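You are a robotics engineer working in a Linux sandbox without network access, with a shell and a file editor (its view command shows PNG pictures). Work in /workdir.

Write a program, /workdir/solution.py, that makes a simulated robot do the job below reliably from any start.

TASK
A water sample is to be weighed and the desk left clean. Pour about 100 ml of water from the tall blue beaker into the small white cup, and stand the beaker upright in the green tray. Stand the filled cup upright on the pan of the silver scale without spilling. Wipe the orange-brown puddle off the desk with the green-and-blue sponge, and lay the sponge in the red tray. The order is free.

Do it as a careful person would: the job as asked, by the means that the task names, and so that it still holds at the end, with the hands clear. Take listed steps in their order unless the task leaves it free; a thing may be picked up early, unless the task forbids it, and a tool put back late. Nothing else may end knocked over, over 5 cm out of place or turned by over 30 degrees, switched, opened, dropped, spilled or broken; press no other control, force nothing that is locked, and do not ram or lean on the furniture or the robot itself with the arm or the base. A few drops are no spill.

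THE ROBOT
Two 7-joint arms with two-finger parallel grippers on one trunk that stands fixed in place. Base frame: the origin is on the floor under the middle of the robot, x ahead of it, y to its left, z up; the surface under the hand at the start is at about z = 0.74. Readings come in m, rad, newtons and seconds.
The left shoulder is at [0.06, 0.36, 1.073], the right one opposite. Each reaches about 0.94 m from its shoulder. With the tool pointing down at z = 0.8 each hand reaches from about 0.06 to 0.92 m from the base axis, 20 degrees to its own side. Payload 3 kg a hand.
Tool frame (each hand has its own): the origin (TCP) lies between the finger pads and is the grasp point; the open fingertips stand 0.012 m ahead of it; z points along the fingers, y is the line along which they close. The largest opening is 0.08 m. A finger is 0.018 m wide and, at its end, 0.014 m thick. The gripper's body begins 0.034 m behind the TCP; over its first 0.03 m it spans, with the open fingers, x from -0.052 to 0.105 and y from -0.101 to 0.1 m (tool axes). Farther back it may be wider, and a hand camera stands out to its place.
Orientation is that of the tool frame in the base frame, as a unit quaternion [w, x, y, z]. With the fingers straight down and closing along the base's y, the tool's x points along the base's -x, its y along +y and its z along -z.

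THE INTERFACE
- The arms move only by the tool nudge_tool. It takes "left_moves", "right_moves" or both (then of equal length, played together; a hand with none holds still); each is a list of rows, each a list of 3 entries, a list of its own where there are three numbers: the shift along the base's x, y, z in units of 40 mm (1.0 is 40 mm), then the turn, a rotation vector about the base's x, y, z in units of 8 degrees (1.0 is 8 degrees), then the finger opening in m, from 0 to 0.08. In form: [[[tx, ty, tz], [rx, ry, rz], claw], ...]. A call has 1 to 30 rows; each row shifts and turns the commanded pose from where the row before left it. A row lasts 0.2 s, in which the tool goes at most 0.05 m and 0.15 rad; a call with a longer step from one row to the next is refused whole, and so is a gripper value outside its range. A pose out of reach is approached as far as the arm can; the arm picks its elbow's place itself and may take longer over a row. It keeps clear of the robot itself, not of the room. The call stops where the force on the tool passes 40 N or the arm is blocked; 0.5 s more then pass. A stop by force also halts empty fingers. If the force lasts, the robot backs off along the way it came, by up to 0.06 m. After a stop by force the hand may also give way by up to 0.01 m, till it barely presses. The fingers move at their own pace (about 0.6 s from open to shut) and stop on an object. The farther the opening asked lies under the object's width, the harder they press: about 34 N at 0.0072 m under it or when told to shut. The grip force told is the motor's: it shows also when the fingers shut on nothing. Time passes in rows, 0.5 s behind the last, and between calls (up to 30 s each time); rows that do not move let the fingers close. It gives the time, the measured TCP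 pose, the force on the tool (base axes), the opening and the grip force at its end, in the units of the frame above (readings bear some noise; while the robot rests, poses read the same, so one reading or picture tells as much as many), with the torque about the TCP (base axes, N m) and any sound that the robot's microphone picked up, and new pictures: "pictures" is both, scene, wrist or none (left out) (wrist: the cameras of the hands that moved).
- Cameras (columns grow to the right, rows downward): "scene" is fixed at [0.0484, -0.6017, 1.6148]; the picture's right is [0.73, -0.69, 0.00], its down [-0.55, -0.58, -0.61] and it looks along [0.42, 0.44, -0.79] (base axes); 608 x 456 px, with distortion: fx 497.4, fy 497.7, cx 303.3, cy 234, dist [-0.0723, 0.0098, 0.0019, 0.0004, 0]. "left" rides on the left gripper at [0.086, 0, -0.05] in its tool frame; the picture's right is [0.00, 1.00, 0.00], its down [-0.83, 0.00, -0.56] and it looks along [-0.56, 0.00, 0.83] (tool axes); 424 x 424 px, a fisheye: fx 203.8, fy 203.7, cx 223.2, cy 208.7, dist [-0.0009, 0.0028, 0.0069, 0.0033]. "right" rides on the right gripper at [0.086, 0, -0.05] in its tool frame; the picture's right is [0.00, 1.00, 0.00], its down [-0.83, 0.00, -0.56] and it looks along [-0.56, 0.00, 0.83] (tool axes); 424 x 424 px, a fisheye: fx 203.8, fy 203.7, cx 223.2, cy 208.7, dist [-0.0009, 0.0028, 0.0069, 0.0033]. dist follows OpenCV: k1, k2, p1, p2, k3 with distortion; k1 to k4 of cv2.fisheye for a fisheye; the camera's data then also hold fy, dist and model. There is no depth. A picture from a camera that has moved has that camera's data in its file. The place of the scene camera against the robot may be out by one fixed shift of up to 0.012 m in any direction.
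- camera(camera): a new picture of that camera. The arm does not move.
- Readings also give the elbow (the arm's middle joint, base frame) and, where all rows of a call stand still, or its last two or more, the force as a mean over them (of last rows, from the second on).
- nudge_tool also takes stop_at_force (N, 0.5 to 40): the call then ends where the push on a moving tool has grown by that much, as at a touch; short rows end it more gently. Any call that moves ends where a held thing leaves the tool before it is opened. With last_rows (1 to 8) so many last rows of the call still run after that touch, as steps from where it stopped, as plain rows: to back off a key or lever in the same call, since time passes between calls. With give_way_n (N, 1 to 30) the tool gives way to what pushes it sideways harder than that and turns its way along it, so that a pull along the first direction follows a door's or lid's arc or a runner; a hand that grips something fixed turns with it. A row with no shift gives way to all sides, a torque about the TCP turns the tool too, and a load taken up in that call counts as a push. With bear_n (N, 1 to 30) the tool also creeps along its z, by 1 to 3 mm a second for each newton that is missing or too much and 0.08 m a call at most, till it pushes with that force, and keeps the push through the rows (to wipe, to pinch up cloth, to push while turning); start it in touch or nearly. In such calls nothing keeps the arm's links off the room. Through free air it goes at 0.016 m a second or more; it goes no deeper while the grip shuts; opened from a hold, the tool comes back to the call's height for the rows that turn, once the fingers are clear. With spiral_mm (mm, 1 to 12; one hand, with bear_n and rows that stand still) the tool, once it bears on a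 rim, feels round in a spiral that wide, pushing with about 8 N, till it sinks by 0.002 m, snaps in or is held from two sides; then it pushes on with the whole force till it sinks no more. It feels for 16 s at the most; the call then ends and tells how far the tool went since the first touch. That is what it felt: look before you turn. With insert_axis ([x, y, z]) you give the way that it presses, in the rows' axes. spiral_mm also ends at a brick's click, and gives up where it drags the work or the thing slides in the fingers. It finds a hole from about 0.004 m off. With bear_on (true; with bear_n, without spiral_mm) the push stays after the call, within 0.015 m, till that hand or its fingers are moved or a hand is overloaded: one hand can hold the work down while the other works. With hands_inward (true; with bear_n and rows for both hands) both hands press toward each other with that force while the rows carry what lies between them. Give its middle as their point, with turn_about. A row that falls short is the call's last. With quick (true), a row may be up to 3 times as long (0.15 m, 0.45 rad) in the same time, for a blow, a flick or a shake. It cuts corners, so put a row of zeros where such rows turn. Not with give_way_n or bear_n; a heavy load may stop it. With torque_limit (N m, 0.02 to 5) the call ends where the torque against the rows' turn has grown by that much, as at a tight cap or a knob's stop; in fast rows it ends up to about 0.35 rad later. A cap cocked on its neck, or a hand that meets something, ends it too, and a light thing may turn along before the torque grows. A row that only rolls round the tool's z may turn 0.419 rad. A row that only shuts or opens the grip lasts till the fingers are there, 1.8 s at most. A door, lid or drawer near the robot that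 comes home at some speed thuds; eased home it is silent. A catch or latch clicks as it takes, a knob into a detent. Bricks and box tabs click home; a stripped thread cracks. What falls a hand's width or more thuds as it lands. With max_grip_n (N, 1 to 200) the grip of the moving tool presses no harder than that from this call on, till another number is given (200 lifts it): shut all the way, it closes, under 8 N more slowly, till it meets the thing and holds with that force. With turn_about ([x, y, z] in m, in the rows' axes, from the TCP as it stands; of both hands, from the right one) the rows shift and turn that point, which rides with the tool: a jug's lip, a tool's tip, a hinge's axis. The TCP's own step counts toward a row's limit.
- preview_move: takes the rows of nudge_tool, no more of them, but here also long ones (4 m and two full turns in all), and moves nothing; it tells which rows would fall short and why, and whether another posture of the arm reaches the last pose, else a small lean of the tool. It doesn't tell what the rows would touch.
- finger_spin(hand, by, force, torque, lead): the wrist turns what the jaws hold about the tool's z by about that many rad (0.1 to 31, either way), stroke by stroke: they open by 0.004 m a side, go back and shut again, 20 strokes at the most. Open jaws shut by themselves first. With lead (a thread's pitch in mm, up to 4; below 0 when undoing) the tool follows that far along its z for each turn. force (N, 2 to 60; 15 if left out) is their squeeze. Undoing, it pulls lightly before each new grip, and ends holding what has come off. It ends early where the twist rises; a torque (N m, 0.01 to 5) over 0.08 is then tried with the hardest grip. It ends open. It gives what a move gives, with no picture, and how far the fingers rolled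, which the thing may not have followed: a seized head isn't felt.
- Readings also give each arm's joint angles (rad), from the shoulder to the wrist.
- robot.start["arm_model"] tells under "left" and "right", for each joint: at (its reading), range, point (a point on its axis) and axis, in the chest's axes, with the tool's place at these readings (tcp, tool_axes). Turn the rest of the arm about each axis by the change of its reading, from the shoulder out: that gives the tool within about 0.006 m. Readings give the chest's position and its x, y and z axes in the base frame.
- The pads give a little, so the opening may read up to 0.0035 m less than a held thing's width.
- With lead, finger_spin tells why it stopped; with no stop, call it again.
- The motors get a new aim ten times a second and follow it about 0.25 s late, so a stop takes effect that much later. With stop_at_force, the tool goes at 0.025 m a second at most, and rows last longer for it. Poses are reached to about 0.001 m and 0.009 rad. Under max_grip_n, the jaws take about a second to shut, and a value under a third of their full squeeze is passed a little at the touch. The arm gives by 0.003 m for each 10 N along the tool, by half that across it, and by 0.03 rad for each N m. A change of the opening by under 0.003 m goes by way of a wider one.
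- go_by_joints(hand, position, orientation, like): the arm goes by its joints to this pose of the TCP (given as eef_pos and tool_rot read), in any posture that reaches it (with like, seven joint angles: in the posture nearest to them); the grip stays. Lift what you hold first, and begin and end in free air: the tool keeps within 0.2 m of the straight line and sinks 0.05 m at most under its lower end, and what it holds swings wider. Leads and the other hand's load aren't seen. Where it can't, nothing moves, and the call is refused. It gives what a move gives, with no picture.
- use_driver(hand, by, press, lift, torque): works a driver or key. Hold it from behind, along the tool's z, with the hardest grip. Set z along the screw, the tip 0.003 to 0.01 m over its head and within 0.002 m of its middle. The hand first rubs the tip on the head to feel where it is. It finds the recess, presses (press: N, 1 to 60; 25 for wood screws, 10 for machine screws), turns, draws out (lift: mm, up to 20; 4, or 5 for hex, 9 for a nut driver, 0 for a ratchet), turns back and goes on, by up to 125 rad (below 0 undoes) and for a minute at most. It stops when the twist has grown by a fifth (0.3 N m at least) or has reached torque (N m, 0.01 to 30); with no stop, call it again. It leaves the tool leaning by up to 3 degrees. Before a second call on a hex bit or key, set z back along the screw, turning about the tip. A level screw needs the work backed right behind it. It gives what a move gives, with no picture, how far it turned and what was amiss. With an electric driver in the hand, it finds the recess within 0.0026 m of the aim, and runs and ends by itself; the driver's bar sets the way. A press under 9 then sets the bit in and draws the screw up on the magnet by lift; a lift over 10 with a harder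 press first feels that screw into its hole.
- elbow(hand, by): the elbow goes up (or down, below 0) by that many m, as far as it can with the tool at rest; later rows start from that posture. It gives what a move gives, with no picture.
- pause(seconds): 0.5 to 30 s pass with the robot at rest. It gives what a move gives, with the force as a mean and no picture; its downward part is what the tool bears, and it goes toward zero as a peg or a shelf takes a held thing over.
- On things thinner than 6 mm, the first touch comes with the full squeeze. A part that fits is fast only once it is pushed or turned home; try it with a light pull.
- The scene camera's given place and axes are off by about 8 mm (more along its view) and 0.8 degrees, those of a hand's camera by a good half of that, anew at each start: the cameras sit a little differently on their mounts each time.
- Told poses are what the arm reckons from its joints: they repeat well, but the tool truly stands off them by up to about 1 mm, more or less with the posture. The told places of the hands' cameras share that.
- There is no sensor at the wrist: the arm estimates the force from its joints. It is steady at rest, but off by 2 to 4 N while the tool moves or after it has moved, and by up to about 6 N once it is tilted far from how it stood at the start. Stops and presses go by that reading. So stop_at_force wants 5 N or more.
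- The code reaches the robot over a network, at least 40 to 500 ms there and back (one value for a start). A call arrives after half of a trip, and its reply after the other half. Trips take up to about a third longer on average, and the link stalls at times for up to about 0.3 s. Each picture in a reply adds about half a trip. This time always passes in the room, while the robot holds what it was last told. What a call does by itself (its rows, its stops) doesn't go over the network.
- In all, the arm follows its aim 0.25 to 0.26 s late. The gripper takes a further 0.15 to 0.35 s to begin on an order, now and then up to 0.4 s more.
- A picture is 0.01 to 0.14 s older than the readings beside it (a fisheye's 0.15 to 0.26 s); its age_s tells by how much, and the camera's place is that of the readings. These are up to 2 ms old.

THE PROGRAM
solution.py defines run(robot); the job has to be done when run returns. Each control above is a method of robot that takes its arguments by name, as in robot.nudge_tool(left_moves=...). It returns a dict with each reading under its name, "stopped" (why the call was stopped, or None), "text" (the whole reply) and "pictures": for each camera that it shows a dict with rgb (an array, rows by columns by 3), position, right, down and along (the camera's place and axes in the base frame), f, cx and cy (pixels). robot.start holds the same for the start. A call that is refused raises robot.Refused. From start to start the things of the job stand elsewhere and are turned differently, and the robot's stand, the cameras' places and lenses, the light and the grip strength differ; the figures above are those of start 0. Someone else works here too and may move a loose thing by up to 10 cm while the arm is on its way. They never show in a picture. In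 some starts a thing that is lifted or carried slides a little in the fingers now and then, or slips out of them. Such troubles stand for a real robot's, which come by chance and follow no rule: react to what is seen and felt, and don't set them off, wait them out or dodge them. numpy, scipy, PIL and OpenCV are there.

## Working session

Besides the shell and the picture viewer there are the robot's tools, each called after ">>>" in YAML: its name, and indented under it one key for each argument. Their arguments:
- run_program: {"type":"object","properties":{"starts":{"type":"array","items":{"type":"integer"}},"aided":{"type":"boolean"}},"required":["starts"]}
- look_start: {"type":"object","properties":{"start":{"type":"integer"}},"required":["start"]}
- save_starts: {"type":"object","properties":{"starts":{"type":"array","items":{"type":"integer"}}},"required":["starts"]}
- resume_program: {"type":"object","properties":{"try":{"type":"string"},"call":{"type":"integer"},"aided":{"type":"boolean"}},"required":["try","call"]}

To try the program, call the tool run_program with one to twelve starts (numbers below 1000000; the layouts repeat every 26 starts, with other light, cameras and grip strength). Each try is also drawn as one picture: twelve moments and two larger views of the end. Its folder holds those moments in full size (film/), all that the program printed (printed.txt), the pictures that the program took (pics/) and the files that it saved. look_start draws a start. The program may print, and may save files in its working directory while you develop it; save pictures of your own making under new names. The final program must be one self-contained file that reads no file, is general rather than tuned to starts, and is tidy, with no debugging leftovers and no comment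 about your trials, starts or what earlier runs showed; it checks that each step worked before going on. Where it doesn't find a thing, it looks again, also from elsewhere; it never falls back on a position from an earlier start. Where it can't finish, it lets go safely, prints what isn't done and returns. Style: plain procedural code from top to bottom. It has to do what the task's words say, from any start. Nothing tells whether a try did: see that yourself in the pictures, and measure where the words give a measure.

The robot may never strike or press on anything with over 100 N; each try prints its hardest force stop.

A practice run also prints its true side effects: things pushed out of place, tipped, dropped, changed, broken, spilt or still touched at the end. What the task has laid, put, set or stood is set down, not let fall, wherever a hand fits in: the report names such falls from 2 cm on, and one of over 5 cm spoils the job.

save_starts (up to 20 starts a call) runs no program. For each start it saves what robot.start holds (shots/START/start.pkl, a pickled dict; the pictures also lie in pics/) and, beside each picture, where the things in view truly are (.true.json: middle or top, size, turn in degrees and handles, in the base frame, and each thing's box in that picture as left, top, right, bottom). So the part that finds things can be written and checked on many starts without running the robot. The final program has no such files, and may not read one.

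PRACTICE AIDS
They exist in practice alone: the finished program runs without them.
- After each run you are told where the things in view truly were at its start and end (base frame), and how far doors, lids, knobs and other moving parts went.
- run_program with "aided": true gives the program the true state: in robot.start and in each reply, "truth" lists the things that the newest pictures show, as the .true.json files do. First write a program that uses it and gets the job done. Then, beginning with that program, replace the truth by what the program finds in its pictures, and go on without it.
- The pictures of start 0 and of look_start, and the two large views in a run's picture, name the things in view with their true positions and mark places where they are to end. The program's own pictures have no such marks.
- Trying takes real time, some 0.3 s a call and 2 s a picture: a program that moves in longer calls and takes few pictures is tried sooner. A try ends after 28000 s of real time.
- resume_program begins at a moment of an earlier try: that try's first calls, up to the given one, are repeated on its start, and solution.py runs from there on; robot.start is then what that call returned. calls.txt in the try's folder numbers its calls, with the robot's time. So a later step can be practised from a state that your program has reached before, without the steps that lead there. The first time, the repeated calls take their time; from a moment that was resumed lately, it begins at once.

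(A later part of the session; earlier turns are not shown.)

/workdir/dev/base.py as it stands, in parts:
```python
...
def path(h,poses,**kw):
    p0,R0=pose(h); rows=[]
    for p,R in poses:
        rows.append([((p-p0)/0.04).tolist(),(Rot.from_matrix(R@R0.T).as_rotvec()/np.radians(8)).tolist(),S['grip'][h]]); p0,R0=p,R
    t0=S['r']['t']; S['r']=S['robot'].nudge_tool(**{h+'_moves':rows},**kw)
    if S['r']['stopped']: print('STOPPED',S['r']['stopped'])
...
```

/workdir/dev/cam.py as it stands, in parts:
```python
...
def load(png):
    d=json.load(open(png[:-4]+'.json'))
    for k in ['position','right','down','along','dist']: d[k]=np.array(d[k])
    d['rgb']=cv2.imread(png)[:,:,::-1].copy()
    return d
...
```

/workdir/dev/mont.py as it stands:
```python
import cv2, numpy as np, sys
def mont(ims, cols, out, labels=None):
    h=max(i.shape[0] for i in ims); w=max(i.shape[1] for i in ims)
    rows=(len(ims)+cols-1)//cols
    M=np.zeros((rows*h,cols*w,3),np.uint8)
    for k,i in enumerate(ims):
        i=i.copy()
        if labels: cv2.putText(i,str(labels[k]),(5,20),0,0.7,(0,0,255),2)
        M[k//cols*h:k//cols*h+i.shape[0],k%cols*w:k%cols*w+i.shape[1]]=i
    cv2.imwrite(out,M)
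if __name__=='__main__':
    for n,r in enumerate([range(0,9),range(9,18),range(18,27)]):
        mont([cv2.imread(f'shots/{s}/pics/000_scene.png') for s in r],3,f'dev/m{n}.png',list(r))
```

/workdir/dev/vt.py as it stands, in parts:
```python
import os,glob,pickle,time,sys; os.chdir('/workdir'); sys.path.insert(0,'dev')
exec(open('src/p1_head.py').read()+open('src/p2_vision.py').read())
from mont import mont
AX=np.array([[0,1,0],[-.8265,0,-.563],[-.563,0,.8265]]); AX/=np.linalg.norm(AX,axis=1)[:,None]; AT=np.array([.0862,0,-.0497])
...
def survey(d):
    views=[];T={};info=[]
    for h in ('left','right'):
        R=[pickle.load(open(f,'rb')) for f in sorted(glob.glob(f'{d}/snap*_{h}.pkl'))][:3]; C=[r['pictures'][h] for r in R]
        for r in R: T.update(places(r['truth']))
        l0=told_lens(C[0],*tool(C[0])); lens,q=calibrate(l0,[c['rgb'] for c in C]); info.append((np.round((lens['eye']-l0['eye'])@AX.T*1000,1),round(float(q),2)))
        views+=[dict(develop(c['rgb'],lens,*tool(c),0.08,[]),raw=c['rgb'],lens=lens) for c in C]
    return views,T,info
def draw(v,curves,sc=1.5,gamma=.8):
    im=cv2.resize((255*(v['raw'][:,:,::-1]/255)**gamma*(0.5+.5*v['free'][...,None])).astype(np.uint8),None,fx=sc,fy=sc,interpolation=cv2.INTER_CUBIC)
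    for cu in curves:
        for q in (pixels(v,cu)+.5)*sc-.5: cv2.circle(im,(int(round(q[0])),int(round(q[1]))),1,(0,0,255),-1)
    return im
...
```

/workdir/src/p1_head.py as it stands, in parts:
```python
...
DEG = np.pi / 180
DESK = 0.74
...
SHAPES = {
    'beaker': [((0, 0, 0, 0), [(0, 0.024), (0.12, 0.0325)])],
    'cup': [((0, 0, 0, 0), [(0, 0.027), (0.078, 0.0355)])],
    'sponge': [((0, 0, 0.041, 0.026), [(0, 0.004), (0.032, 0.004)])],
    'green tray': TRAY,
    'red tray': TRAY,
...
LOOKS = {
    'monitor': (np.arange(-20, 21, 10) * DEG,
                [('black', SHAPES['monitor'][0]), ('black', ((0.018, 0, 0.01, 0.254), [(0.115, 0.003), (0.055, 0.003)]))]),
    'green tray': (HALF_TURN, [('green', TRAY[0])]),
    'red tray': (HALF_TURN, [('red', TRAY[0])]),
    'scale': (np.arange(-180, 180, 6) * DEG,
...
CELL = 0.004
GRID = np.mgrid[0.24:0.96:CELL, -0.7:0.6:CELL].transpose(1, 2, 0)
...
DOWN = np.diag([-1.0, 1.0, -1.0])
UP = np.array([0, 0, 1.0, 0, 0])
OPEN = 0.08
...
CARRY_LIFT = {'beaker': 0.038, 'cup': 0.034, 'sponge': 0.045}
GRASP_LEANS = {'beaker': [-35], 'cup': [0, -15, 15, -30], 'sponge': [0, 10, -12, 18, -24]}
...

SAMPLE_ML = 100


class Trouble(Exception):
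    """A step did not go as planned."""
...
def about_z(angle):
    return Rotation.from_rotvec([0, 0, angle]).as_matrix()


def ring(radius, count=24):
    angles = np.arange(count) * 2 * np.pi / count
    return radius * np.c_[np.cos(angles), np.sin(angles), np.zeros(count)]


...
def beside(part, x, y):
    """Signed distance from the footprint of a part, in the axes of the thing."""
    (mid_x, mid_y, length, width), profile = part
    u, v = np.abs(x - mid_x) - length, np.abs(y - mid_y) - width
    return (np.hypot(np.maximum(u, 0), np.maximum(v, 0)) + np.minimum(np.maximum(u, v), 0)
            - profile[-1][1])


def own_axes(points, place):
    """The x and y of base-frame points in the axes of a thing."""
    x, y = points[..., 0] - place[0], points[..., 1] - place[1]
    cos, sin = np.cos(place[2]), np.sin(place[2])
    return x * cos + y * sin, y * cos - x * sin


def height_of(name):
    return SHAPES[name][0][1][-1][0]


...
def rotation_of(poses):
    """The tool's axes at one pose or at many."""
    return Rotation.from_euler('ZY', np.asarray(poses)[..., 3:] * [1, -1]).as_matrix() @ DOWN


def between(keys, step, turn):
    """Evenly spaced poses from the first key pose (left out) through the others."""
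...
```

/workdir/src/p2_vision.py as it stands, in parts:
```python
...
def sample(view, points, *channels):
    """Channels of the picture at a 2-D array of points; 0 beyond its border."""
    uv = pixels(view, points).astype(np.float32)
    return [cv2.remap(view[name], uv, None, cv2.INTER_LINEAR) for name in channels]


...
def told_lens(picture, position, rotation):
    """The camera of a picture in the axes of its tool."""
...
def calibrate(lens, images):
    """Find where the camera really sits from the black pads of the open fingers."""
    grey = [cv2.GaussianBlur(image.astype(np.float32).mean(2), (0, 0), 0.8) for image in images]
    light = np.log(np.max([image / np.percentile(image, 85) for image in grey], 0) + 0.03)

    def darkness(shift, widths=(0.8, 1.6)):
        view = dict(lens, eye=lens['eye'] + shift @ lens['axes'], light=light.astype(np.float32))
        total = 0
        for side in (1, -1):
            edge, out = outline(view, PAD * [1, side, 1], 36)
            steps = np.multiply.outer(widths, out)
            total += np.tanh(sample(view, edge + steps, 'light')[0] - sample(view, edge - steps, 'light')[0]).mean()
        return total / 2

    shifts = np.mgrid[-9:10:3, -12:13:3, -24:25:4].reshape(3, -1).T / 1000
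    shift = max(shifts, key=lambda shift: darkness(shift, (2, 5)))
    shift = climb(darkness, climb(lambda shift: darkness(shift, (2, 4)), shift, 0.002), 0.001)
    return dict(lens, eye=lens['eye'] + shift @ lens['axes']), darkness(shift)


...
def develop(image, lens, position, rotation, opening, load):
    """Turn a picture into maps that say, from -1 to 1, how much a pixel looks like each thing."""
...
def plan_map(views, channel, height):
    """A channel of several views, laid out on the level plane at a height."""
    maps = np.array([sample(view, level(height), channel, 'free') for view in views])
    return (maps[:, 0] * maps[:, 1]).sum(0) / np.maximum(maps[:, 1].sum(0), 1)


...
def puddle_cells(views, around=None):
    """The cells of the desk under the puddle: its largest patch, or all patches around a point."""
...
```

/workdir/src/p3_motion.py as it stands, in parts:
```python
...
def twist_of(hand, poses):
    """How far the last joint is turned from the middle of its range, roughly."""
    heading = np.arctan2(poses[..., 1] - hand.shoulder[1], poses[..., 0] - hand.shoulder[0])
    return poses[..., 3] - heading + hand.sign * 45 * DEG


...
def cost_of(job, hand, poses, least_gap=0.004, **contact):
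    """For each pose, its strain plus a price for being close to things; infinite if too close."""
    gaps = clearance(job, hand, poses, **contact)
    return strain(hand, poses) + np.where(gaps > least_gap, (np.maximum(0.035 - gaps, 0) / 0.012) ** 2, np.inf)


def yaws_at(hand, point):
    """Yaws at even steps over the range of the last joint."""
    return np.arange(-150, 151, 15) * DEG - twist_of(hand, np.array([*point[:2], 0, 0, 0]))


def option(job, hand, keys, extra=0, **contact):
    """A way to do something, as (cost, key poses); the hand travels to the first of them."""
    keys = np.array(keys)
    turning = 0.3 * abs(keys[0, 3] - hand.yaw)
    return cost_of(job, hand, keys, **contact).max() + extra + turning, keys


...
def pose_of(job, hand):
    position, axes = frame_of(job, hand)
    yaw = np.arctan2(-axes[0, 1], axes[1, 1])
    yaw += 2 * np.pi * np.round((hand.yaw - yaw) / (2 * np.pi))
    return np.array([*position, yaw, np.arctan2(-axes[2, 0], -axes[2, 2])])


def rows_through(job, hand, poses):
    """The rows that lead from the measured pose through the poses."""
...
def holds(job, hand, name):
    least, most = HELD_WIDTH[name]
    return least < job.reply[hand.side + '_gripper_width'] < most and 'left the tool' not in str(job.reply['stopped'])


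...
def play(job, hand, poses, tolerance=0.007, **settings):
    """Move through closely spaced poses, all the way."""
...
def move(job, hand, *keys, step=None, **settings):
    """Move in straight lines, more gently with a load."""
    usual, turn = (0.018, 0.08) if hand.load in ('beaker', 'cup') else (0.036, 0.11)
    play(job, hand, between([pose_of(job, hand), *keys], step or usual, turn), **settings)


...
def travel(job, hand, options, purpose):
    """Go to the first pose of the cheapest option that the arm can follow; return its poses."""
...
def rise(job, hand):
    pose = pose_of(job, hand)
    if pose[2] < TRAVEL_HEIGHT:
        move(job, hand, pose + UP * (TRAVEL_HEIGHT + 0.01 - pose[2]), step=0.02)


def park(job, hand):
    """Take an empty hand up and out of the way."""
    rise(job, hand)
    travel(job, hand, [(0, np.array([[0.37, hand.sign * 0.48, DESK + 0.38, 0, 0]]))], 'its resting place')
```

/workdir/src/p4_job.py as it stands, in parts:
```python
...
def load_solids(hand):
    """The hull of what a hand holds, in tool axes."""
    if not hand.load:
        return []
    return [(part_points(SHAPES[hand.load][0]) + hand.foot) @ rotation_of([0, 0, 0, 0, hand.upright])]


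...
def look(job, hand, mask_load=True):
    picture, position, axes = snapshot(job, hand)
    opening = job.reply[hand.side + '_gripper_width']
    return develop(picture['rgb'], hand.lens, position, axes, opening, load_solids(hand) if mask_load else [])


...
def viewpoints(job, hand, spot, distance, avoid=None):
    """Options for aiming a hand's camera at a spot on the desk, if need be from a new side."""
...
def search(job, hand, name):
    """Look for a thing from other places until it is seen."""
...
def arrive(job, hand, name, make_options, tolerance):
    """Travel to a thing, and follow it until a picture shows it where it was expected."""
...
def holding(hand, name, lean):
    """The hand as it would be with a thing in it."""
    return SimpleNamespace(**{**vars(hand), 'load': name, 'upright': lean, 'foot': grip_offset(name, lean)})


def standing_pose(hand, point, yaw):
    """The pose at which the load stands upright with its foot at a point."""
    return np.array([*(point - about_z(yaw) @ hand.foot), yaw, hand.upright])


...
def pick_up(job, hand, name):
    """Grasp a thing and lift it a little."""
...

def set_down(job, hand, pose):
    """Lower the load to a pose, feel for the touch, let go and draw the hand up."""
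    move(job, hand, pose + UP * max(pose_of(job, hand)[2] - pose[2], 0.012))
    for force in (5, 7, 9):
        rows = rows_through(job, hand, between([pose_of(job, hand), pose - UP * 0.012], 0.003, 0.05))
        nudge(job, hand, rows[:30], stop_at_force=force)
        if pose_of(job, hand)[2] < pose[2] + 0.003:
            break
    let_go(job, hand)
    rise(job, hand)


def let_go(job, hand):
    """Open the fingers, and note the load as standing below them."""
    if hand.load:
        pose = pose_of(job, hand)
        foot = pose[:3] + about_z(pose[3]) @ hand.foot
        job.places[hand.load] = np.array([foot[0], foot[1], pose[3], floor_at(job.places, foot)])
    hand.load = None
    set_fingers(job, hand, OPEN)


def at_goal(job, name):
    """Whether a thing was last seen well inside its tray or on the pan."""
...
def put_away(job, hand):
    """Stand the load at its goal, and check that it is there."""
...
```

```bash
cd /workdir/src; python - <<'E'
s=open('p2_vision.py').read()
s=s.replace("""    return dict(lens, eye=lens['eye'] + shift @ lens['axes']), darkness(shift)
""","""    return dict(lens, eye=lens['eye'] + shift @ lens['axes']) if darkness(shift) > 0.35 else lens
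""")
s+='''def inner_radius(name, height):
    return np.interp(height, *np.transpose(INSIDES[name]))


def water_ml(view, name, foot):
    """The water in an upright vessel, from the height of the edge of its surface; None if no edge shows."""
    bottom, top = INSIDES[name][0][0], height_of(name)
    heights = np.arange(bottom + 0.004, top - 0.008, 0.0005)
    unit = ring(1.0, 90)
    edge = foot + unit * inner_radius(name, heights)[:, None, None] + UP[:3] * heights[:, None, None]
    rays = edge - view['eye']
    at_rim = view['eye'] + rays * ((foot[2] + top - view['eye'][2]) / rays[..., 2:])
    open_to_view = np.linalg.norm(at_rim[..., :2] - foot[:2], axis=2) < inner_radius(name, top) - 0.003
    step = unit * np.linalg.norm(rays, axis=2, keepdims=True) * 1.5 / view['focal'][0]
    water, _ = sample(view, edge - step, 'tint', 'free')
    wall, free = sample(view, edge + step, 'tint', 'free')
    weight = open_to_view * free
    scores = (weight * np.tanh((water - wall) / WATER_TINT[name])).sum(1) / (weight.sum(1) + 8)
    scores = np.convolve(scores, np.hanning(7) / 3, 'same')
    if scores.max() < 0.15:
        return None
    slices = np.linspace(bottom, heights[scores.argmax()], 50)
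    return 1e6 * np.mean(np.pi * inner_radius(name, slices) ** 2) * (slices[-1] - bottom)


'''
open('p2_vision.py','w').write(s)
s=open('p1_head.py').read()
s=s.replace("SAMPLE_ML = 100\n","""SURVEY = {'left': [(0.40, 0.30, 0.34, 0), (0.46, 0.28, 0.28, -30), (0.45, 0.04, 0.28, -5)],
          'right': [(0.40, -0.36, 0.34, 0), (0.43, -0.40, 0.28, -35), (0.45, -0.14, 0.28, -5)]}

SAMPLE_ML = 100
# The inner radius of each vessel by height, and how water in it differs in tint from its wall.
INSIDES = {'beaker': [(0.004, 0.0224), (0.12, 0.0299)], 'cup': [(0.005, 0.024), (0.03, 0.029), (0.078, 0.033)]}
WATER_TINT = {'beaker': 0.2, 'cup': -0.06}
# By tilt in degrees: how far the beaker's lip is short of the cup's middle, and over its rim.
LIP_PATH = np.array([(0, 0.07, 0.08), (20, 0.028, 0.064), (30, 0.018, 0.054), (40, 0.012, 0.04), (50, 0.012, 0.027),
                     (60, 0.012, 0.0204), (70, 0.012, 0.015), (82, 0.012, 0.0096), (92, 0.012, 0.012)])
""")
open('p1_head.py','w').write(s)
s=open('../dev/vt.py').read()
s=s.replace("lens,q=calibrate(l0,[c['rgb'] for c in C]); info.append((np.round((lens['eye']-l0['eye'])@AX.T*1000,1),round(float(q),2)))","lens=calibrate(l0,[c['rgb'] for c in C]); info.append(np.round((lens['eye']-l0['eye'])@AX.T*1000,1))")
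open('../dev/vt.py','w').write(s)
E
cat > p5_steps.py <<'E'
def free_spots(job, name):
    """Points of the bare desk with room around them for a thing."""
    spots = np.mgrid[0.36:0.66:0.04, -0.42:0.42:0.04].reshape(2, -1).T
    room = [beside(part, *own_axes(spots, place))
            for other, place in job.places.items() if other != name for part in SHAPES[other]]
    room += [np.linalg.norm(spots - cell, axis=1) for cell in job.puddle[::5]]
    return [np.array([*spot, DESK]) for spot in spots[np.min(room, 0) > 0.07]]


def put_on_desk(job, hand, spots):
    """Stand the load on the bare desk, at a near one of the spots."""
    here = pose_of(job, hand)
    options = []
    for spot in sorted(spots, key=lambda spot: np.linalg.norm(spot[:2] - here[:2]))[:12]:
        for yaw in yaws_at(hand, spot)[::2]:
            pose = standing_pose(hand, spot, yaw)
            options.append(option(job, hand, [pose + UP * CARRY_LIFT[hand.load], pose],
                                  10 * np.linalg.norm(spot[:2] - here[:2])))
    set_down(job, hand, travel(job, hand, options, 'a free spot')[-1])


# ---------------------------------------------------------------- pouring

def pour_poses(hand, cup, yaw, tilts):
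    """Poses that tip the beaker toward the camera's side by tilts (degrees), its lip over the cup."""
    lip = hand.foot + [-SHAPES['beaker'][0][1][-1][1], 0, height_of('beaker')]
    poses = []
    for tilt in tilts:
        short, over = [np.interp(tilt, LIP_PATH[:, 0], LIP_PATH[:, i]) for i in (1, 2)]
        aim = [cup[0], cup[1], cup[-1] + height_of('cup')] + about_z(yaw) @ [short, 0, over]
        position = aim - rotation_of([0, 0, 0, yaw, tilt * DEG]) @ DOWN @ lip
        poses.append([*position, yaw, hand.upright + tilt * DEG])
    return np.array(poses)


def pour_options(job, hand, cup):
    options = []
    for yaw in yaws_at(hand, cup):
        keys = pour_poses(hand, cup, yaw, [0, 20, 40, 60, 75, 88])
        sideways = np.cos(twist_of(hand, keys[0]) - hand.sign * 45 * DEG) ** 2
        options.append(option(job, hand, keys, 2 * sideways, target='cup'))
    return options


def ease_of_pouring(job, cup):
    loaded = holding(job.right, 'beaker', GRASP_LEANS['beaker'][0] * DEG)
    return min(cost for cost, _ in pour_options(job, loaded, cup))


def make_room_to_pour(job):
    """Move the cup with the left hand if the right one cannot well pour into it where it stands."""
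    if ease_of_pouring(job, job.places['cup']) < 8:
        return
    pick_up(job, job.left, 'cup')
    spots = sorted(free_spots(job, 'cup'), key=lambda spot: np.linalg.norm(spot[:2] - [0.5, -0.03]))
    put_on_desk(job, job.left, [spot for spot in spots[:20] if ease_of_pouring(job, spot) < 5][:4])
    if observe(job, job.left, 'cup') is None:
        search(job, job.left, 'cup')
    park(job, job.left)


def check_beaker(job, hand):
    """See how the beaker sits in the fingers, and how much water it holds."""
    view = look(job, hand, mask_load=False)
    pose = pose_of(job, hand)
    foot = pose[:3] + about_z(pose[3]) @ hand.foot
    return water_ml(view, 'beaker', foot)


def tip(job, hand, tilt):
    """Bring the beaker to the cup, tip it that far and back; return a view of the cup."""
    for _ in range(4):
        keys, _ = arrive(job, hand, 'cup', lambda: pour_options(job, hand, job.places['cup']), 0.012)
        expected, yaw = job.places['cup'], keys[0, 3]
        move(job, hand, *pour_poses(hand, expected, yaw, [0, 20, 30, 36]))
        if observe(job, hand, 'cup') and np.linalg.norm((job.places['cup'] - expected)[:2]) < 0.008:
            break
        move(job, hand, *pour_poses(hand, expected, yaw, [30, 20, 0]))
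    else:
        raise Trouble('the cup could not be aimed at')
    tilts = [*np.arange(tilt, 37, -3)[::-1], *np.arange(tilt - 7.5, 34, -7.5), 30]
    job.tipped = tilt
    play(job, hand, pour_poses(hand, job.places['cup'], yaw, tilts))
    move(job, hand, *pour_poses(hand, job.places['cup'], yaw, [20, 0]))
    return observe(job, hand, 'cup')


def pour_sample(job):
    hand = job.right
    make_room_to_pour(job)
    pick_up(job, hand, 'beaker')
    before = check_beaker(job, hand)
    view = tip(job, hand, 82)
    after = check_beaker(job, hand)
    cup = job.places['cup']
    print('ml', before, after, view and water_ml(view, 'cup', cup[[0, 1, 3]]))
    job.poured = True


# ---------------------------------------------------------------- wiping

def wipe_options(job, hand):
    """Options for a stroke over the puddle and back, in as many lanes as its width asks for."""
    options = []
    for yaw in yaws_at(hand, job.spill):
        across, along = own_axes(job.puddle, (0, 0, yaw))
        lanes = int(np.ceil((np.ptp(across) + CELL) / 0.08))
        middles = across.min() + np.ptp(across) * (np.arange(lanes) + 0.5) / lanes
        for overshoot in (0.04, 0.015, -0.01):
            first = min(along.min() - overshoot, along.mean() - 0.015)
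            last = max(along.max() + overshoot, along.mean() + 0.015)
            strokes = [standing_pose(hand, about_z(yaw) @ [middle, end, DESK], yaw)
                       for middle in middles for end in (first, last, first)]
            over_edge = max(0.31 - min(pose[0] for pose in strokes), 0)
            keys = [strokes[0] + UP * CARRY_LIFT['sponge'], *strokes]
            costs = cost_of(job, hand, between(keys, 0.03, 1))
            options.append((option(job, hand, keys)[0] + costs.max() + 100 * (0.04 - overshoot + over_edge), np.array(keys)))
    return options


def see_puddle(job, hand):
    """Look at the place of the spill and note what is left of it."""
    for distance in (0.26, 0.32):
        travel(job, hand, viewpoints(job, hand, job.spill, distance), 'look at the puddle')
        views = [look(job, hand)]
        if plan_map(views, 'free', DESK)[np.linalg.norm(GRID - job.spill, axis=2) < 0.06].mean() > 0.9:
            job.puddle = puddle_cells(views, job.spill)
            return
    raise Trouble('the place of the puddle is hidden')


def wipe_desk(job):
    hand = job.left
    if not hand.load:
        pick_up(job, hand, 'sponge')
    for _ in range(4):
        see_puddle(job, hand)
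        if not len(job.puddle):
            return
        hover, first, *strokes = travel(job, hand, wipe_options(job, hand), 'the puddle')
        touch_down(job, hand, first)
        for end in strokes:
            move(job, hand, end + UP * (pose_of(job, hand) - end), step=0.012, tolerance=0.025, bear_n=6)
        move(job, hand, end + UP * CARRY_LIFT['sponge'], step=0.012)
    raise Trouble('some of the puddle is still there')


# ---------------------------------------------------------------- the job

def stow(job, hand, name):
    if not hand.load:
        pick_up(job, hand, name)
    put_away(job, hand)
    park(job, hand)


def steps_of(job):
    """Each step: its words, the things it needs, whether it is done, and how to do it."""
    return [
        ('pour the sample', ('beaker', 'cup'), job.poured, pour_sample),
        ('stand the beaker in the green tray', ('beaker', 'green tray'), at_goal(job, 'beaker'),
         lambda job: stow(job, job.right, 'beaker')),
        ('stand the cup on the scale', ('cup', 'scale'), at_goal(job, 'cup'),
         lambda job: stow(job, job.left, 'cup')),
        ('wipe up the puddle', ('sponge',), not len(job.puddle), wipe_desk),
        ('lay the sponge in the red tray', ('sponge', 'red tray'), at_goal(job, 'sponge'),
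         lambda job: stow(job, job.left, 'sponge')),
    ]


def clear_hands(job):
    """Stand down whatever is still held, and take both hands out of the way."""
    for hand in (job.left, job.right):
        try:
            if hand.load and holds(job, hand, hand.load):
                pose = pose_of(job, hand)
                move(job, hand, [*pose[:2], pose[2] + 0.015 + 0.06 * abs(pose[4] - hand.upright), pose[3], hand.upright])
                put_on_desk(job, hand, free_spots(job, hand.load))
        except Trouble as trouble:
            print(trouble)
        let_go(job, hand)
        park(job, hand)


def new_hand(side, sign):
    return SimpleNamespace(side=side, sign=sign, shoulder=np.array([0.06, sign * 0.36, 1.073]),
                           opening=OPEN, yaw=0.0, lens=None, load=None, upright=0.0, foot=None)


def run(robot):
    job = SimpleNamespace(robot=robot, reply=robot.start, left=new_hand('left', 1), right=new_hand('right', -1),
                          places={}, puddle=np.zeros((0, 2)), spill=None, poured=False, tipped=0)
    for hand in (job.left, job.right):
        pose = pose_of(job, hand)
        move(job, hand, [min(pose[0], 0.4), *pose[1:]])
        park(job, hand)
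    failures = [0] * len(steps_of(job))
    for _ in range(8):
        survey(job)
        worked = False
        for index in range(len(failures)):
            words, needs, done, action = steps_of(job)[index]
            if done or failures[index] >= 3:
                continue
            worked = True
            try:
                if any(name not in job.places for name in needs):
                    raise Trouble('not everything for it has been found')
                action(job)
            except (Trouble, robot.Refused) as trouble:
                print(f'Trying to {words}: {trouble}')
                failures[index] += 1
                clear_hands(job)
                break
        if not worked:
            break
    undone = [words for words, _, done, _ in steps_of(job) if not done]
    print('Not done: ' + '; '.join(undone) if undone else 'Done.')
E
python - <<'E'
s=open('p4_job.py').read()
a=s.index("def set_down"); b=s.index("def let_go")
s=s[:a]+'''def touch_down(job, hand, pose):
    """Lower the load until it touches, at about the height of a pose."""
    move(job, hand, pose + UP * max(pose_of(job, hand)[2] - pose[2], 0.012))
    for force in (5, 7, 9):
        rows = rows_through(job, hand, between([pose_of(job, hand), pose - UP * 0.012], 0.003, 0.05))
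        nudge(job, hand, rows[:30], stop_at_force=force)
        if pose_of(job, hand)[2] < pose[2] + 0.003:
            return


def set_down(job, hand, pose):
    touch_down(job, hand, pose)
    let_go(job, hand)
    rise(job, hand)


'''+s[b:]
open('p4_job.py','w').write(s)
E
cat > ../dev/hook.py <<'E'


# ---- development hooks
import pickle, traceback, time
_N={'blue beaker':'beaker','small white cup':'cup','green pass tray':'green tray','red rework tray':'red tray','kitchen scale':'scale','sponge':'sponge','small monitor':'monitor'}
_n=[0]
def _where(): return '>'.join(f.name for f in traceback.extract_stack()[:-2] if f.name not in('<lambda>','run','_snap','look','_obs','_w') and 'solution' in f.filename)
_snapshot=snapshot
def _snap(job,hand):
    out=_snapshot(job,hand); _n[0]+=1
    d=dict(pic=out[0],position=out[1],axes=out[2],side=hand.side,width=job.reply[hand.side+'_gripper_width'],load=hand.load,upright=hand.upright,foot=hand.foot,lens=hand.lens,truth=job.reply.get('truth'),where=_where(),places=dict(job.places),t=job.reply['t'],pose=pose_of(job,hand))
    pickle.dump(d,open(f'v{_n[0]:03d}.pkl','wb')); return out
snapshot=_snap
_observe=observe
def _obs(job,hand,target):
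    old=dict(job.places); v=_observe(job,hand,target); T={_N.get(t['name']):t for t in job.reply.get('truth') or []}
    e=np.round((job.places[target][:2]-T[target]['centre'][:2])*1000,1) if target in T else ''
    print(f"  t{job.reply['t']:.0f} v{_n[0]} {_where()} {target}",'SEEN' if v else 'NOT SEEN','err',e,'pose',np.round(pose_of(job,hand)/[1,1,1,DEG,DEG],3).tolist(),'moved',{k:np.round((job.places[k]-old[k])[:2]*1000).tolist() for k in old if np.linalg.norm((job.places[k]-old[k])[:2])>.006})
    return v
observe=_obs
_nudge=nudge
def nudge(job,hand,rows,**k):
    try: return _nudge(job,hand,rows,**k)
    finally:
        r=job.reply; h=hand.side
        if r['stopped'] or 'bear_n' in k or r.get('heard'): print(f"  t{r['t']:.0f} {_where()} {k} stop={str(r['stopped'])[:30]} z={r[h+'_eef_pos'][2]} F={r[h+'_force']} w={r[h+'_gripper_width']} {r.get('heard') or ''}")
_reachable=reachable
def reachable(job,hand,keys):
    ok=_reachable(job,hand,keys)
    if not ok: print('  unreachable',_where(),np.round(np.array(keys)[[0,-1]]/[1,1,1,DEG,DEG],2).tolist())
    return ok
_survey=survey
def survey(job):
    s=_survey(job); print(f"  t{job.reply['t']:.0f} survey missing",set(LOOKS)-s,{k:np.round(v[:2],3).tolist() for k,v in job.places.items()},'puddle',len(job.puddle),job.spill); return s
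E
cat > ../dev/build.sh <<'E'
cd /workdir; cat src/p1_head.py src/p2_vision.py src/p3_motion.py src/p4_job.py src/p5_steps.py > dev/final.py
if [ "$1" = final ]; then cp dev/final.py solution.py; else cat dev/final.py dev/hook.py $1 > solution.py; fi
python -m py_compile solution.py && wc -l solution.py
E
sh ../dev/build.sh; python -m pyflakes ../dev/final.py 2>&1 | head
```

```text
1070 solution.py
python3.13: No module named pyflakes
```

>>> run_program:
  starts: [40]
  aided: true

```text
start 40: the program ran to its end; ended at 446 s after 268 calls; force stops 0; side effects: sponge was laid on the spill, not wiped over it; picture: runs/017_start40/film.png
truly, at the start (base frame, m): blue beaker middle [0.582, -0.311, 0.8], turned -106.0 degrees; small white cup middle [0.484, -0.043, 0.779], turned -165.0 degrees; green pass tray middle [0.357, -0.378, 0.752], turned -19.0 degrees; kitchen scale pan top [0.685, 0.22, 0.758], turned -90.0 degrees; sponge middle [0.426, 0.255, 0.756]; red rework tray middle [0.767, -0.01, 0.752], turned 90.0 degrees; small monitor middle [0.776, -0.354, 0.932], turned 90.0 degrees; kitchen scale middle [0.667, 0.22, 0.749], turned -90.0 degrees; kitchen scale tare button middle [0.581, 0.165, 0.759], slid to -0.0 (shut 0.0, open 0.002)
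truly, at the end (base frame, m): blue beaker middle [0.356, -0.382, 0.804], turned -151.0 degrees; small white cup middle [0.683, 0.219, 0.797], turned -165.0 degrees; green pass tray middle [0.357, -0.378, 0.752], turned -19.0 degrees; kitchen scale pan top [0.685, 0.22, 0.758], turned -90.0 degrees; sponge middle [0.74, 0.019, 0.76]; red rework tray middle [0.759, -0.009, 0.752], turned 91.0 degrees
truly, parts that move: kitchen scale tare button slides from 0 (shut) to 2 (open) mm: -0 at the start, -0 to -0 on the way, -0 at the end
.019 
  t215 survey missing set() {'monitor': [0.779, -0.361], 'green tray': [0.357, -0.382], 'red tray': [0.767, -0.016], 'scale': [0.665, 0.215], 'beaker': [0.357, -0.384], 'cup': [0.685, 0.215], 'sponge': [0.363, -0.142]} puddle 365 [0.35210976 0.00387805]
  t227 v30 wipe_desk>pick_up>arrive sponge SEEN err [-2.7 -2.6] pose [0.362, -0.143, 0.9, 15.401, 0.341] moved {}
  t230 v31 wipe_desk>pick_up sponge SEEN err [-3.  -0.6] pose [0.361, -0.142, 0.8, 15.401, -0.341] moved {}
Trying to wipe up the puddle: the place of the puddle is hidden
  t253 clear_hands>put_on_desk>set_down>touch_down {'stop_at_force': 5} stop=stopped in row 18 (left hand): z=0.7618 F=[-3.0, -2.3, 2.8] w=0.0182 
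  t295 survey missing set() {'monitor': [0.778, -0.361], 'green tray': [0.357, -0.382], 'red tray': [0.767, -0.016], 'scale': [0.664, 0.215], 'beaker': [0.357, -0.384], 'cup': [0.68, 0.215], 'sponge': [0.362, -0.142]} puddle 368 [0.35210976 0.00387805]
  t306 v40 wipe_desk>pick_up>arrive sponge SEEN err [-0.7 -2.3] pose [0.362, -0.142, 0.9, 16.212, 0.227] moved {}
  t308 v41 wipe_desk>pick_up sponge SEEN err [-1.3 -1.2] pose [0.362, -0.141, 0.8, 15.742, -0.129] moved {}
Trying to wipe up the puddle: the place of the puddle is hidden
  t332 clear_hands>put_on_desk>set_down>touch_down {'stop_at_force': 5} stop=stopped in row 18 (left hand): z=0.7625 F=[1.2, -0.5, 1.2] w=0.019 
  t375 survey missing set() {'monitor': [0.778, -0.361], 'green tray': [0.357, -0.382], 'red tray': [0.767, -0.016], 'scale': [0.664, 0.215], 'beaker': [0.357, -0.384], 'cup': [0.68, 0.215], 'sponge': [0.362, -0.142]} puddle 366 [0.35210976 0.00387805]
  t385 v50 stow>pick_up>arrive sponge SEEN err [-0.4 -1.9] pose [0.362, -0.142, 0.9, 15.629, 0.145] moved {}
  t388 v51 stow>pick_up sponge SEEN err [-1.1 -1.6] pose [0.362, -0.141, 0.8, 15.628, 0.067] moved {}
  t402 v52 stow>put_away>arrive red tray SEEN err [-0.8 -0.5] pose [0.752, 0.014, 0.808, -86.111, 0.084] moved {}
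  t407 stow>put_away>set_down>touch_down {'stop_at_force': 5} stop=stopped in row 18 (left hand): z=0.7653 F=[-0.7, -1.3, 1.2] w=0.018 
  t413 v53 stow>put_away sponge SEEN err [-0.4 -0.6] pose [0.752, 0.019, 0.91, -86.921, -0.088] moved {'sponge': [-12.0, -0.0]}
  t446 survey missing set() {'monitor': [0.779, -0.361], 'green tray': [0.357, -0.382], 'red tray': [0.76, -0.015], 'scale': [0.665, 0.217], 'beaker': [0.357, -0.385], 'cup': [0.681, 0.215], 'sponge': [0.739, 0.015]} puddle 368 [0.35210976 0.00387805]
Not done: wipe up the puddle
```

```bash
cd /workdir; head -22 runs/017_start40/printed.txt | cut -c1-260; wc -l src/*.py
```

```text
  t40 survey missing set() {'monitor': [0.777, -0.361], 'green tray': [0.357, -0.382], 'red tray': [0.767, -0.016], 'scale': [0.665, 0.216], 'beaker': [0.583, -0.315], 'cup': [0.484, -0.047], 'sponge': [0.425, 0.252]} puddle 328 [0.35210976 0.00387805]
  t48 v7 pour_sample>pick_up>arrive beaker SEEN err [ 0.9 -0.3] pose [0.584, -0.312, 0.9, 64.721, -34.873] moved {}
  t50 v8 pour_sample>pick_up beaker SEEN err [ 0.9 -0.1] pose [0.584, -0.31, 0.888, 65.232, -35.377] moved {}
  t68 v10 pour_sample>tip>arrive cup SEEN err [ 0.8 -0.3] pose [0.422, 0.037, 0.882, 126.61, -34.748] moved {}
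  t72 v11 pour_sample>tip cup SEEN err [0.4 0.5] pose [0.454, -0.002, 0.871, 126.612, 0.616] moved {}
  t81 v12 pour_sample>tip cup SEEN err [0.7 0.4] pose [0.423, 0.042, 0.881, 126.191, -35.299] moved {}
ml 153.9183402435334 49.647754720417176 102.39427074485393
  t89 v14 stow>put_away>arrive green tray SEEN err [ 2.4 -2.4] pose [0.358, -0.383, 0.881, 25.763, -34.948] moved {}
  t94 stow>put_away>set_down>touch_down {'stop_at_force': 5} stop=stopped in row 14 (right hand) z=0.8475 F=[-0.6, 0.1, -0.2] w=0.063 
  t99 v15 stow>put_away beaker SEEN err [ 1.1 -0. ] pose [0.361, -0.38, 0.909, 25.46, -34.854] moved {}
  t108 v16 stow>pick_up>arrive cup SEEN err [ 0.2 -2.3] pose [0.484, -0.042, 0.9, 1.49, 0.344] moved {}
  t111 v17 stow>pick_up cup SEEN err [ 1.5 -1.2] pose [0.485, -0.045, 0.846, 1.49, -0.347] moved {}
  t124 v18 stow>put_away>arrive scale SEEN err [-0.4 -1.4] pose [0.683, 0.216, 0.829, 2.291, 0.341] moved {}
  t128 stow>put_away>set_down>touch_down {'stop_at_force': 5} stop=stopped in row 8 (left hand):  z=0.8131 F=[0.4, 0.1, -1.2] w=0.069 
  t133 v19 stow>put_away cup SEEN err [ 1.2 -1.2] pose [0.684, 0.218, 0.91, 2.178, -0.236] moved {}
  t142 v20 wipe_desk>pick_up>arrive sponge SEEN err [-0.2 -1.5] pose [0.426, 0.252, 0.901, 43.433, -0.042] moved {}
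  t145 v21 wipe_desk>pick_up sponge SEEN err [-0.9 -1.4] pose [0.426, 0.254, 0.8, 42.922, -0.065] moved {}
Trying to wipe up the puddle: the place of the puddle is hidden
  t170 clear_hands>put_on_desk>set_down>touch_down {'stop_at_force': 5} stop=stopped in row 18 (left hand): z=0.7625 F=[0.0, 0.1, 2.8] w=0.019 
  t215 survey missing set() {'monitor': [0.779, -0.361], 'green tray': [0.357, -0.382], 'red tray': [0.767, -0.016], 'scale': [0.665, 0.215], 'beaker': [0.357, -0.384], 'cup': [0.685, 0.215], 'sponge': [0.363, -0.142]} puddle 365 [0.35210976 0.00387805]
  t227 v30 wipe_desk>pick_up>arrive sponge SEEN err [-2.7 -2.6] pose [0.362, -0.143, 0.9, 15.401, 0.341] moved {}
  t230 v31 wipe_desk>pick_up sponge SEEN err [-3.  -0.6] pose [0.361, -0.142, 0.8, 15.401, -0.341] moved {}
  163 src/p1_head.py
  247 src/p2_vision.py
  182 src/p3_motion.py
  226 src/p4_job.py
  218 src/p5_steps.py
 1036 total
```

View /workdir/runs/017_start40/film.png

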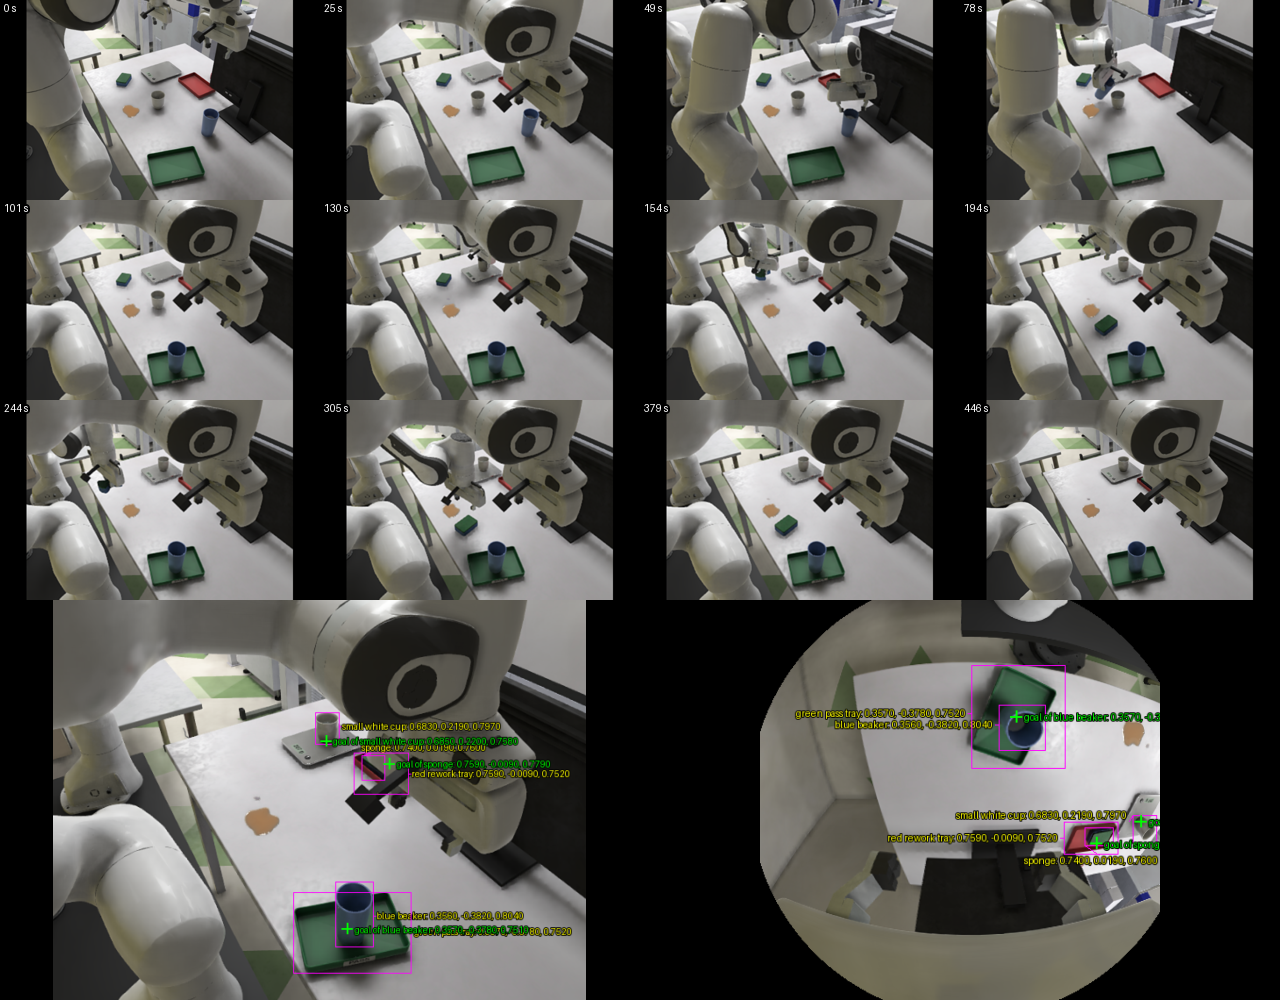

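```bash
cd /workdir/dev; cat >> vt.py <<'E'
exec(open('src/p3_motion.py').read()+open('src/p4_job.py').read()+open('src/p5_steps.py').read())
def lv(run,k,mask=True):
    d=pickle.load(open(f'runs/{run}/v{k:03d}.pkl','rb')); lens=d['lens']
    if lens is None:
        for j in range(k,k+9):
            e=pickle.load(open(f'runs/{run}/v{j:03d}.pkl','rb'))
            if e['side']==d['side'] and e['lens'] is not None: lens=e['lens']; break
        else: lens=told_lens(d['pic'],d['position'],d['axes'])
    h=SimpleNamespace(load=d['load'],upright=d['upright'],foot=d['foot'],lens=lens)
    v=dict(develop(d['pic']['rgb'],lens,d['position'],d['axes'],d['width'],load_solids(h) if mask else []),raw=d['pic']['rgb']); d['hand']=h; d['T']=places(d['truth'] or [])
    return v,d
def allv(run): return [int(f[-7:-4]) for f in sorted(glob.glob(f'runs/{run}/v*.pkl'))]
E
cat > sv.py <<'E'
from vt import *
# usage: sv.py scale cols run:k,k,k ...
ims=[];lab=[]
for a in sys.argv[3:]:
    run,ks=a.split(':'); run=os.path.basename(sorted(glob.glob(f'runs/*_start{run}'))[-1]) if run.isdigit() else run
    for k in ks.split(','):
        v,d=lv(run,int(k)); ims.append(draw(v,[],float(sys.argv[1]))); lab.append(f"{run.split('start')[1]}:{k}")
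mont(ims,int(sys.argv[2]),'dev/v.png',lab); print('ok')
E
python sv.py 0.9 4 40:9,12,19,22,23,52,53,29
```

```text
ok
```

View /workdir/dev/v.png

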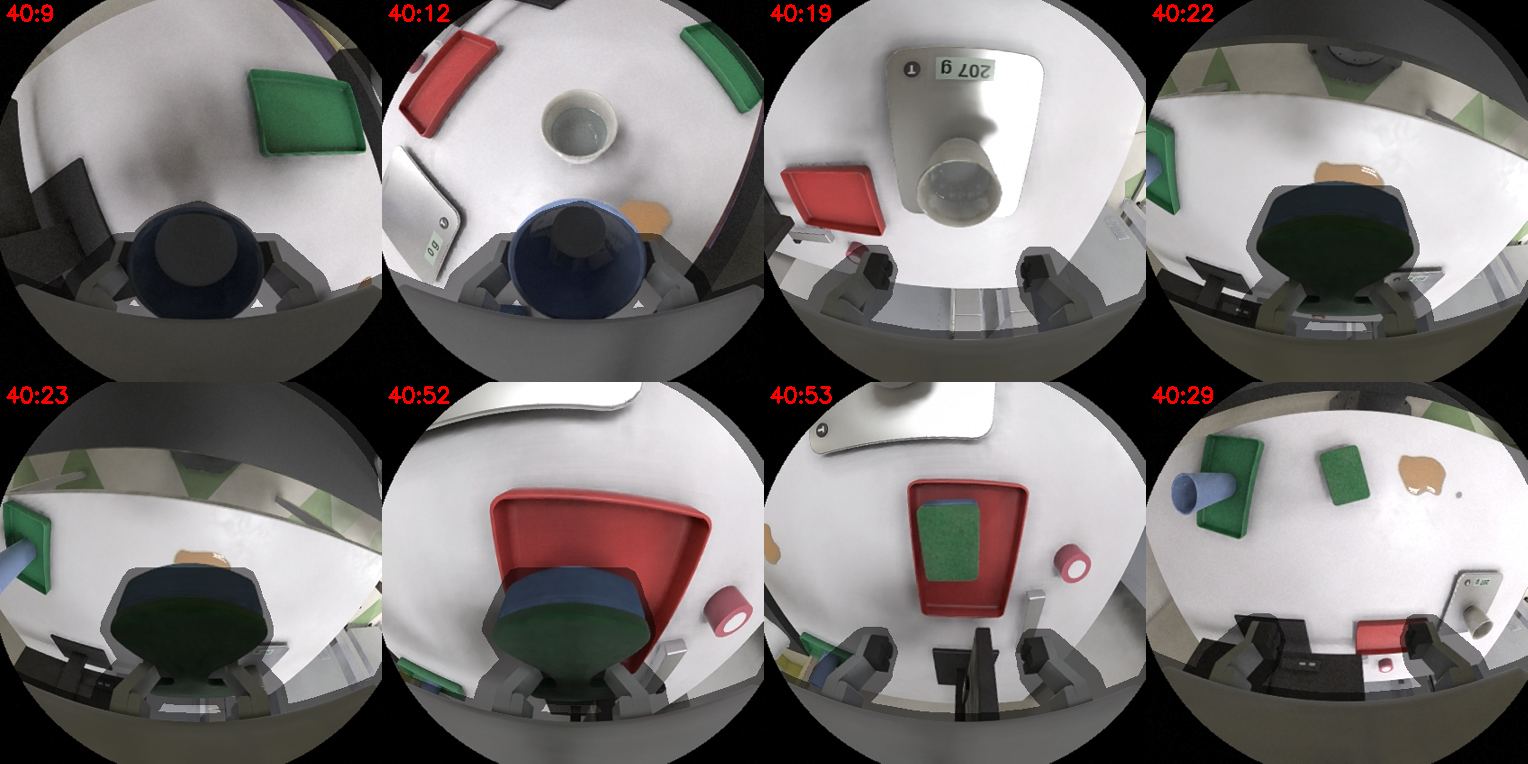

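```bash
cd /workdir/dev; cat > t.py <<'E'
from vt import *
run='017_start40'; ims=[];lab=[]
for k in (3,6,12,15,16,17,18,20,21,24,26,29,30,39):
    v,d=lv(run,k); g=np.mgrid[.5:.25:-.001,.2:-.08:-.001].transpose(1,2,0); v['rawf']=v['raw'].astype(np.float32)
    ims.append(sample(v,np.dstack([g,np.full(g.shape[:2],DESK)]),'rawf')[0][:,:,::-1].astype(np.uint8).copy()); lab.append(f"{k} t{d['t']:.0f}")
mont(ims,7,'dev/v.png',lab)
for k in range(9,15):
    v,d=lv(run,k); t=[t for t in d['truth'] if t['name']=='blue beaker'][0]; q=d['pose']
    R=rotation_of([0,0,0,q[3],q[4]-d['upright']])@DOWN
    print(k,np.round(((t['centre']-q[:3])@R-d['foot']-[0,0,.06])*1000,1),t['tilt'],round((q[4]-d['upright'])/DEG,1),d['width'])
E
python t.py
```

```text
9 [-0.6  0.3 -0.3] 0 0.2 0.0643
10 [-0.3  0.5 -0.8] 0 0.3 0.0643
11 [-0.4  0.2 -0.5] 35 35.6 0.0643
12 [-3.1 -0.3 -0.1] 0 -0.3 0.063
13 [-3.8  0.2 -0.1] 0 -0.3 0.063
14 [-3.3  0.3  0. ] 1 0.1 0.063
```

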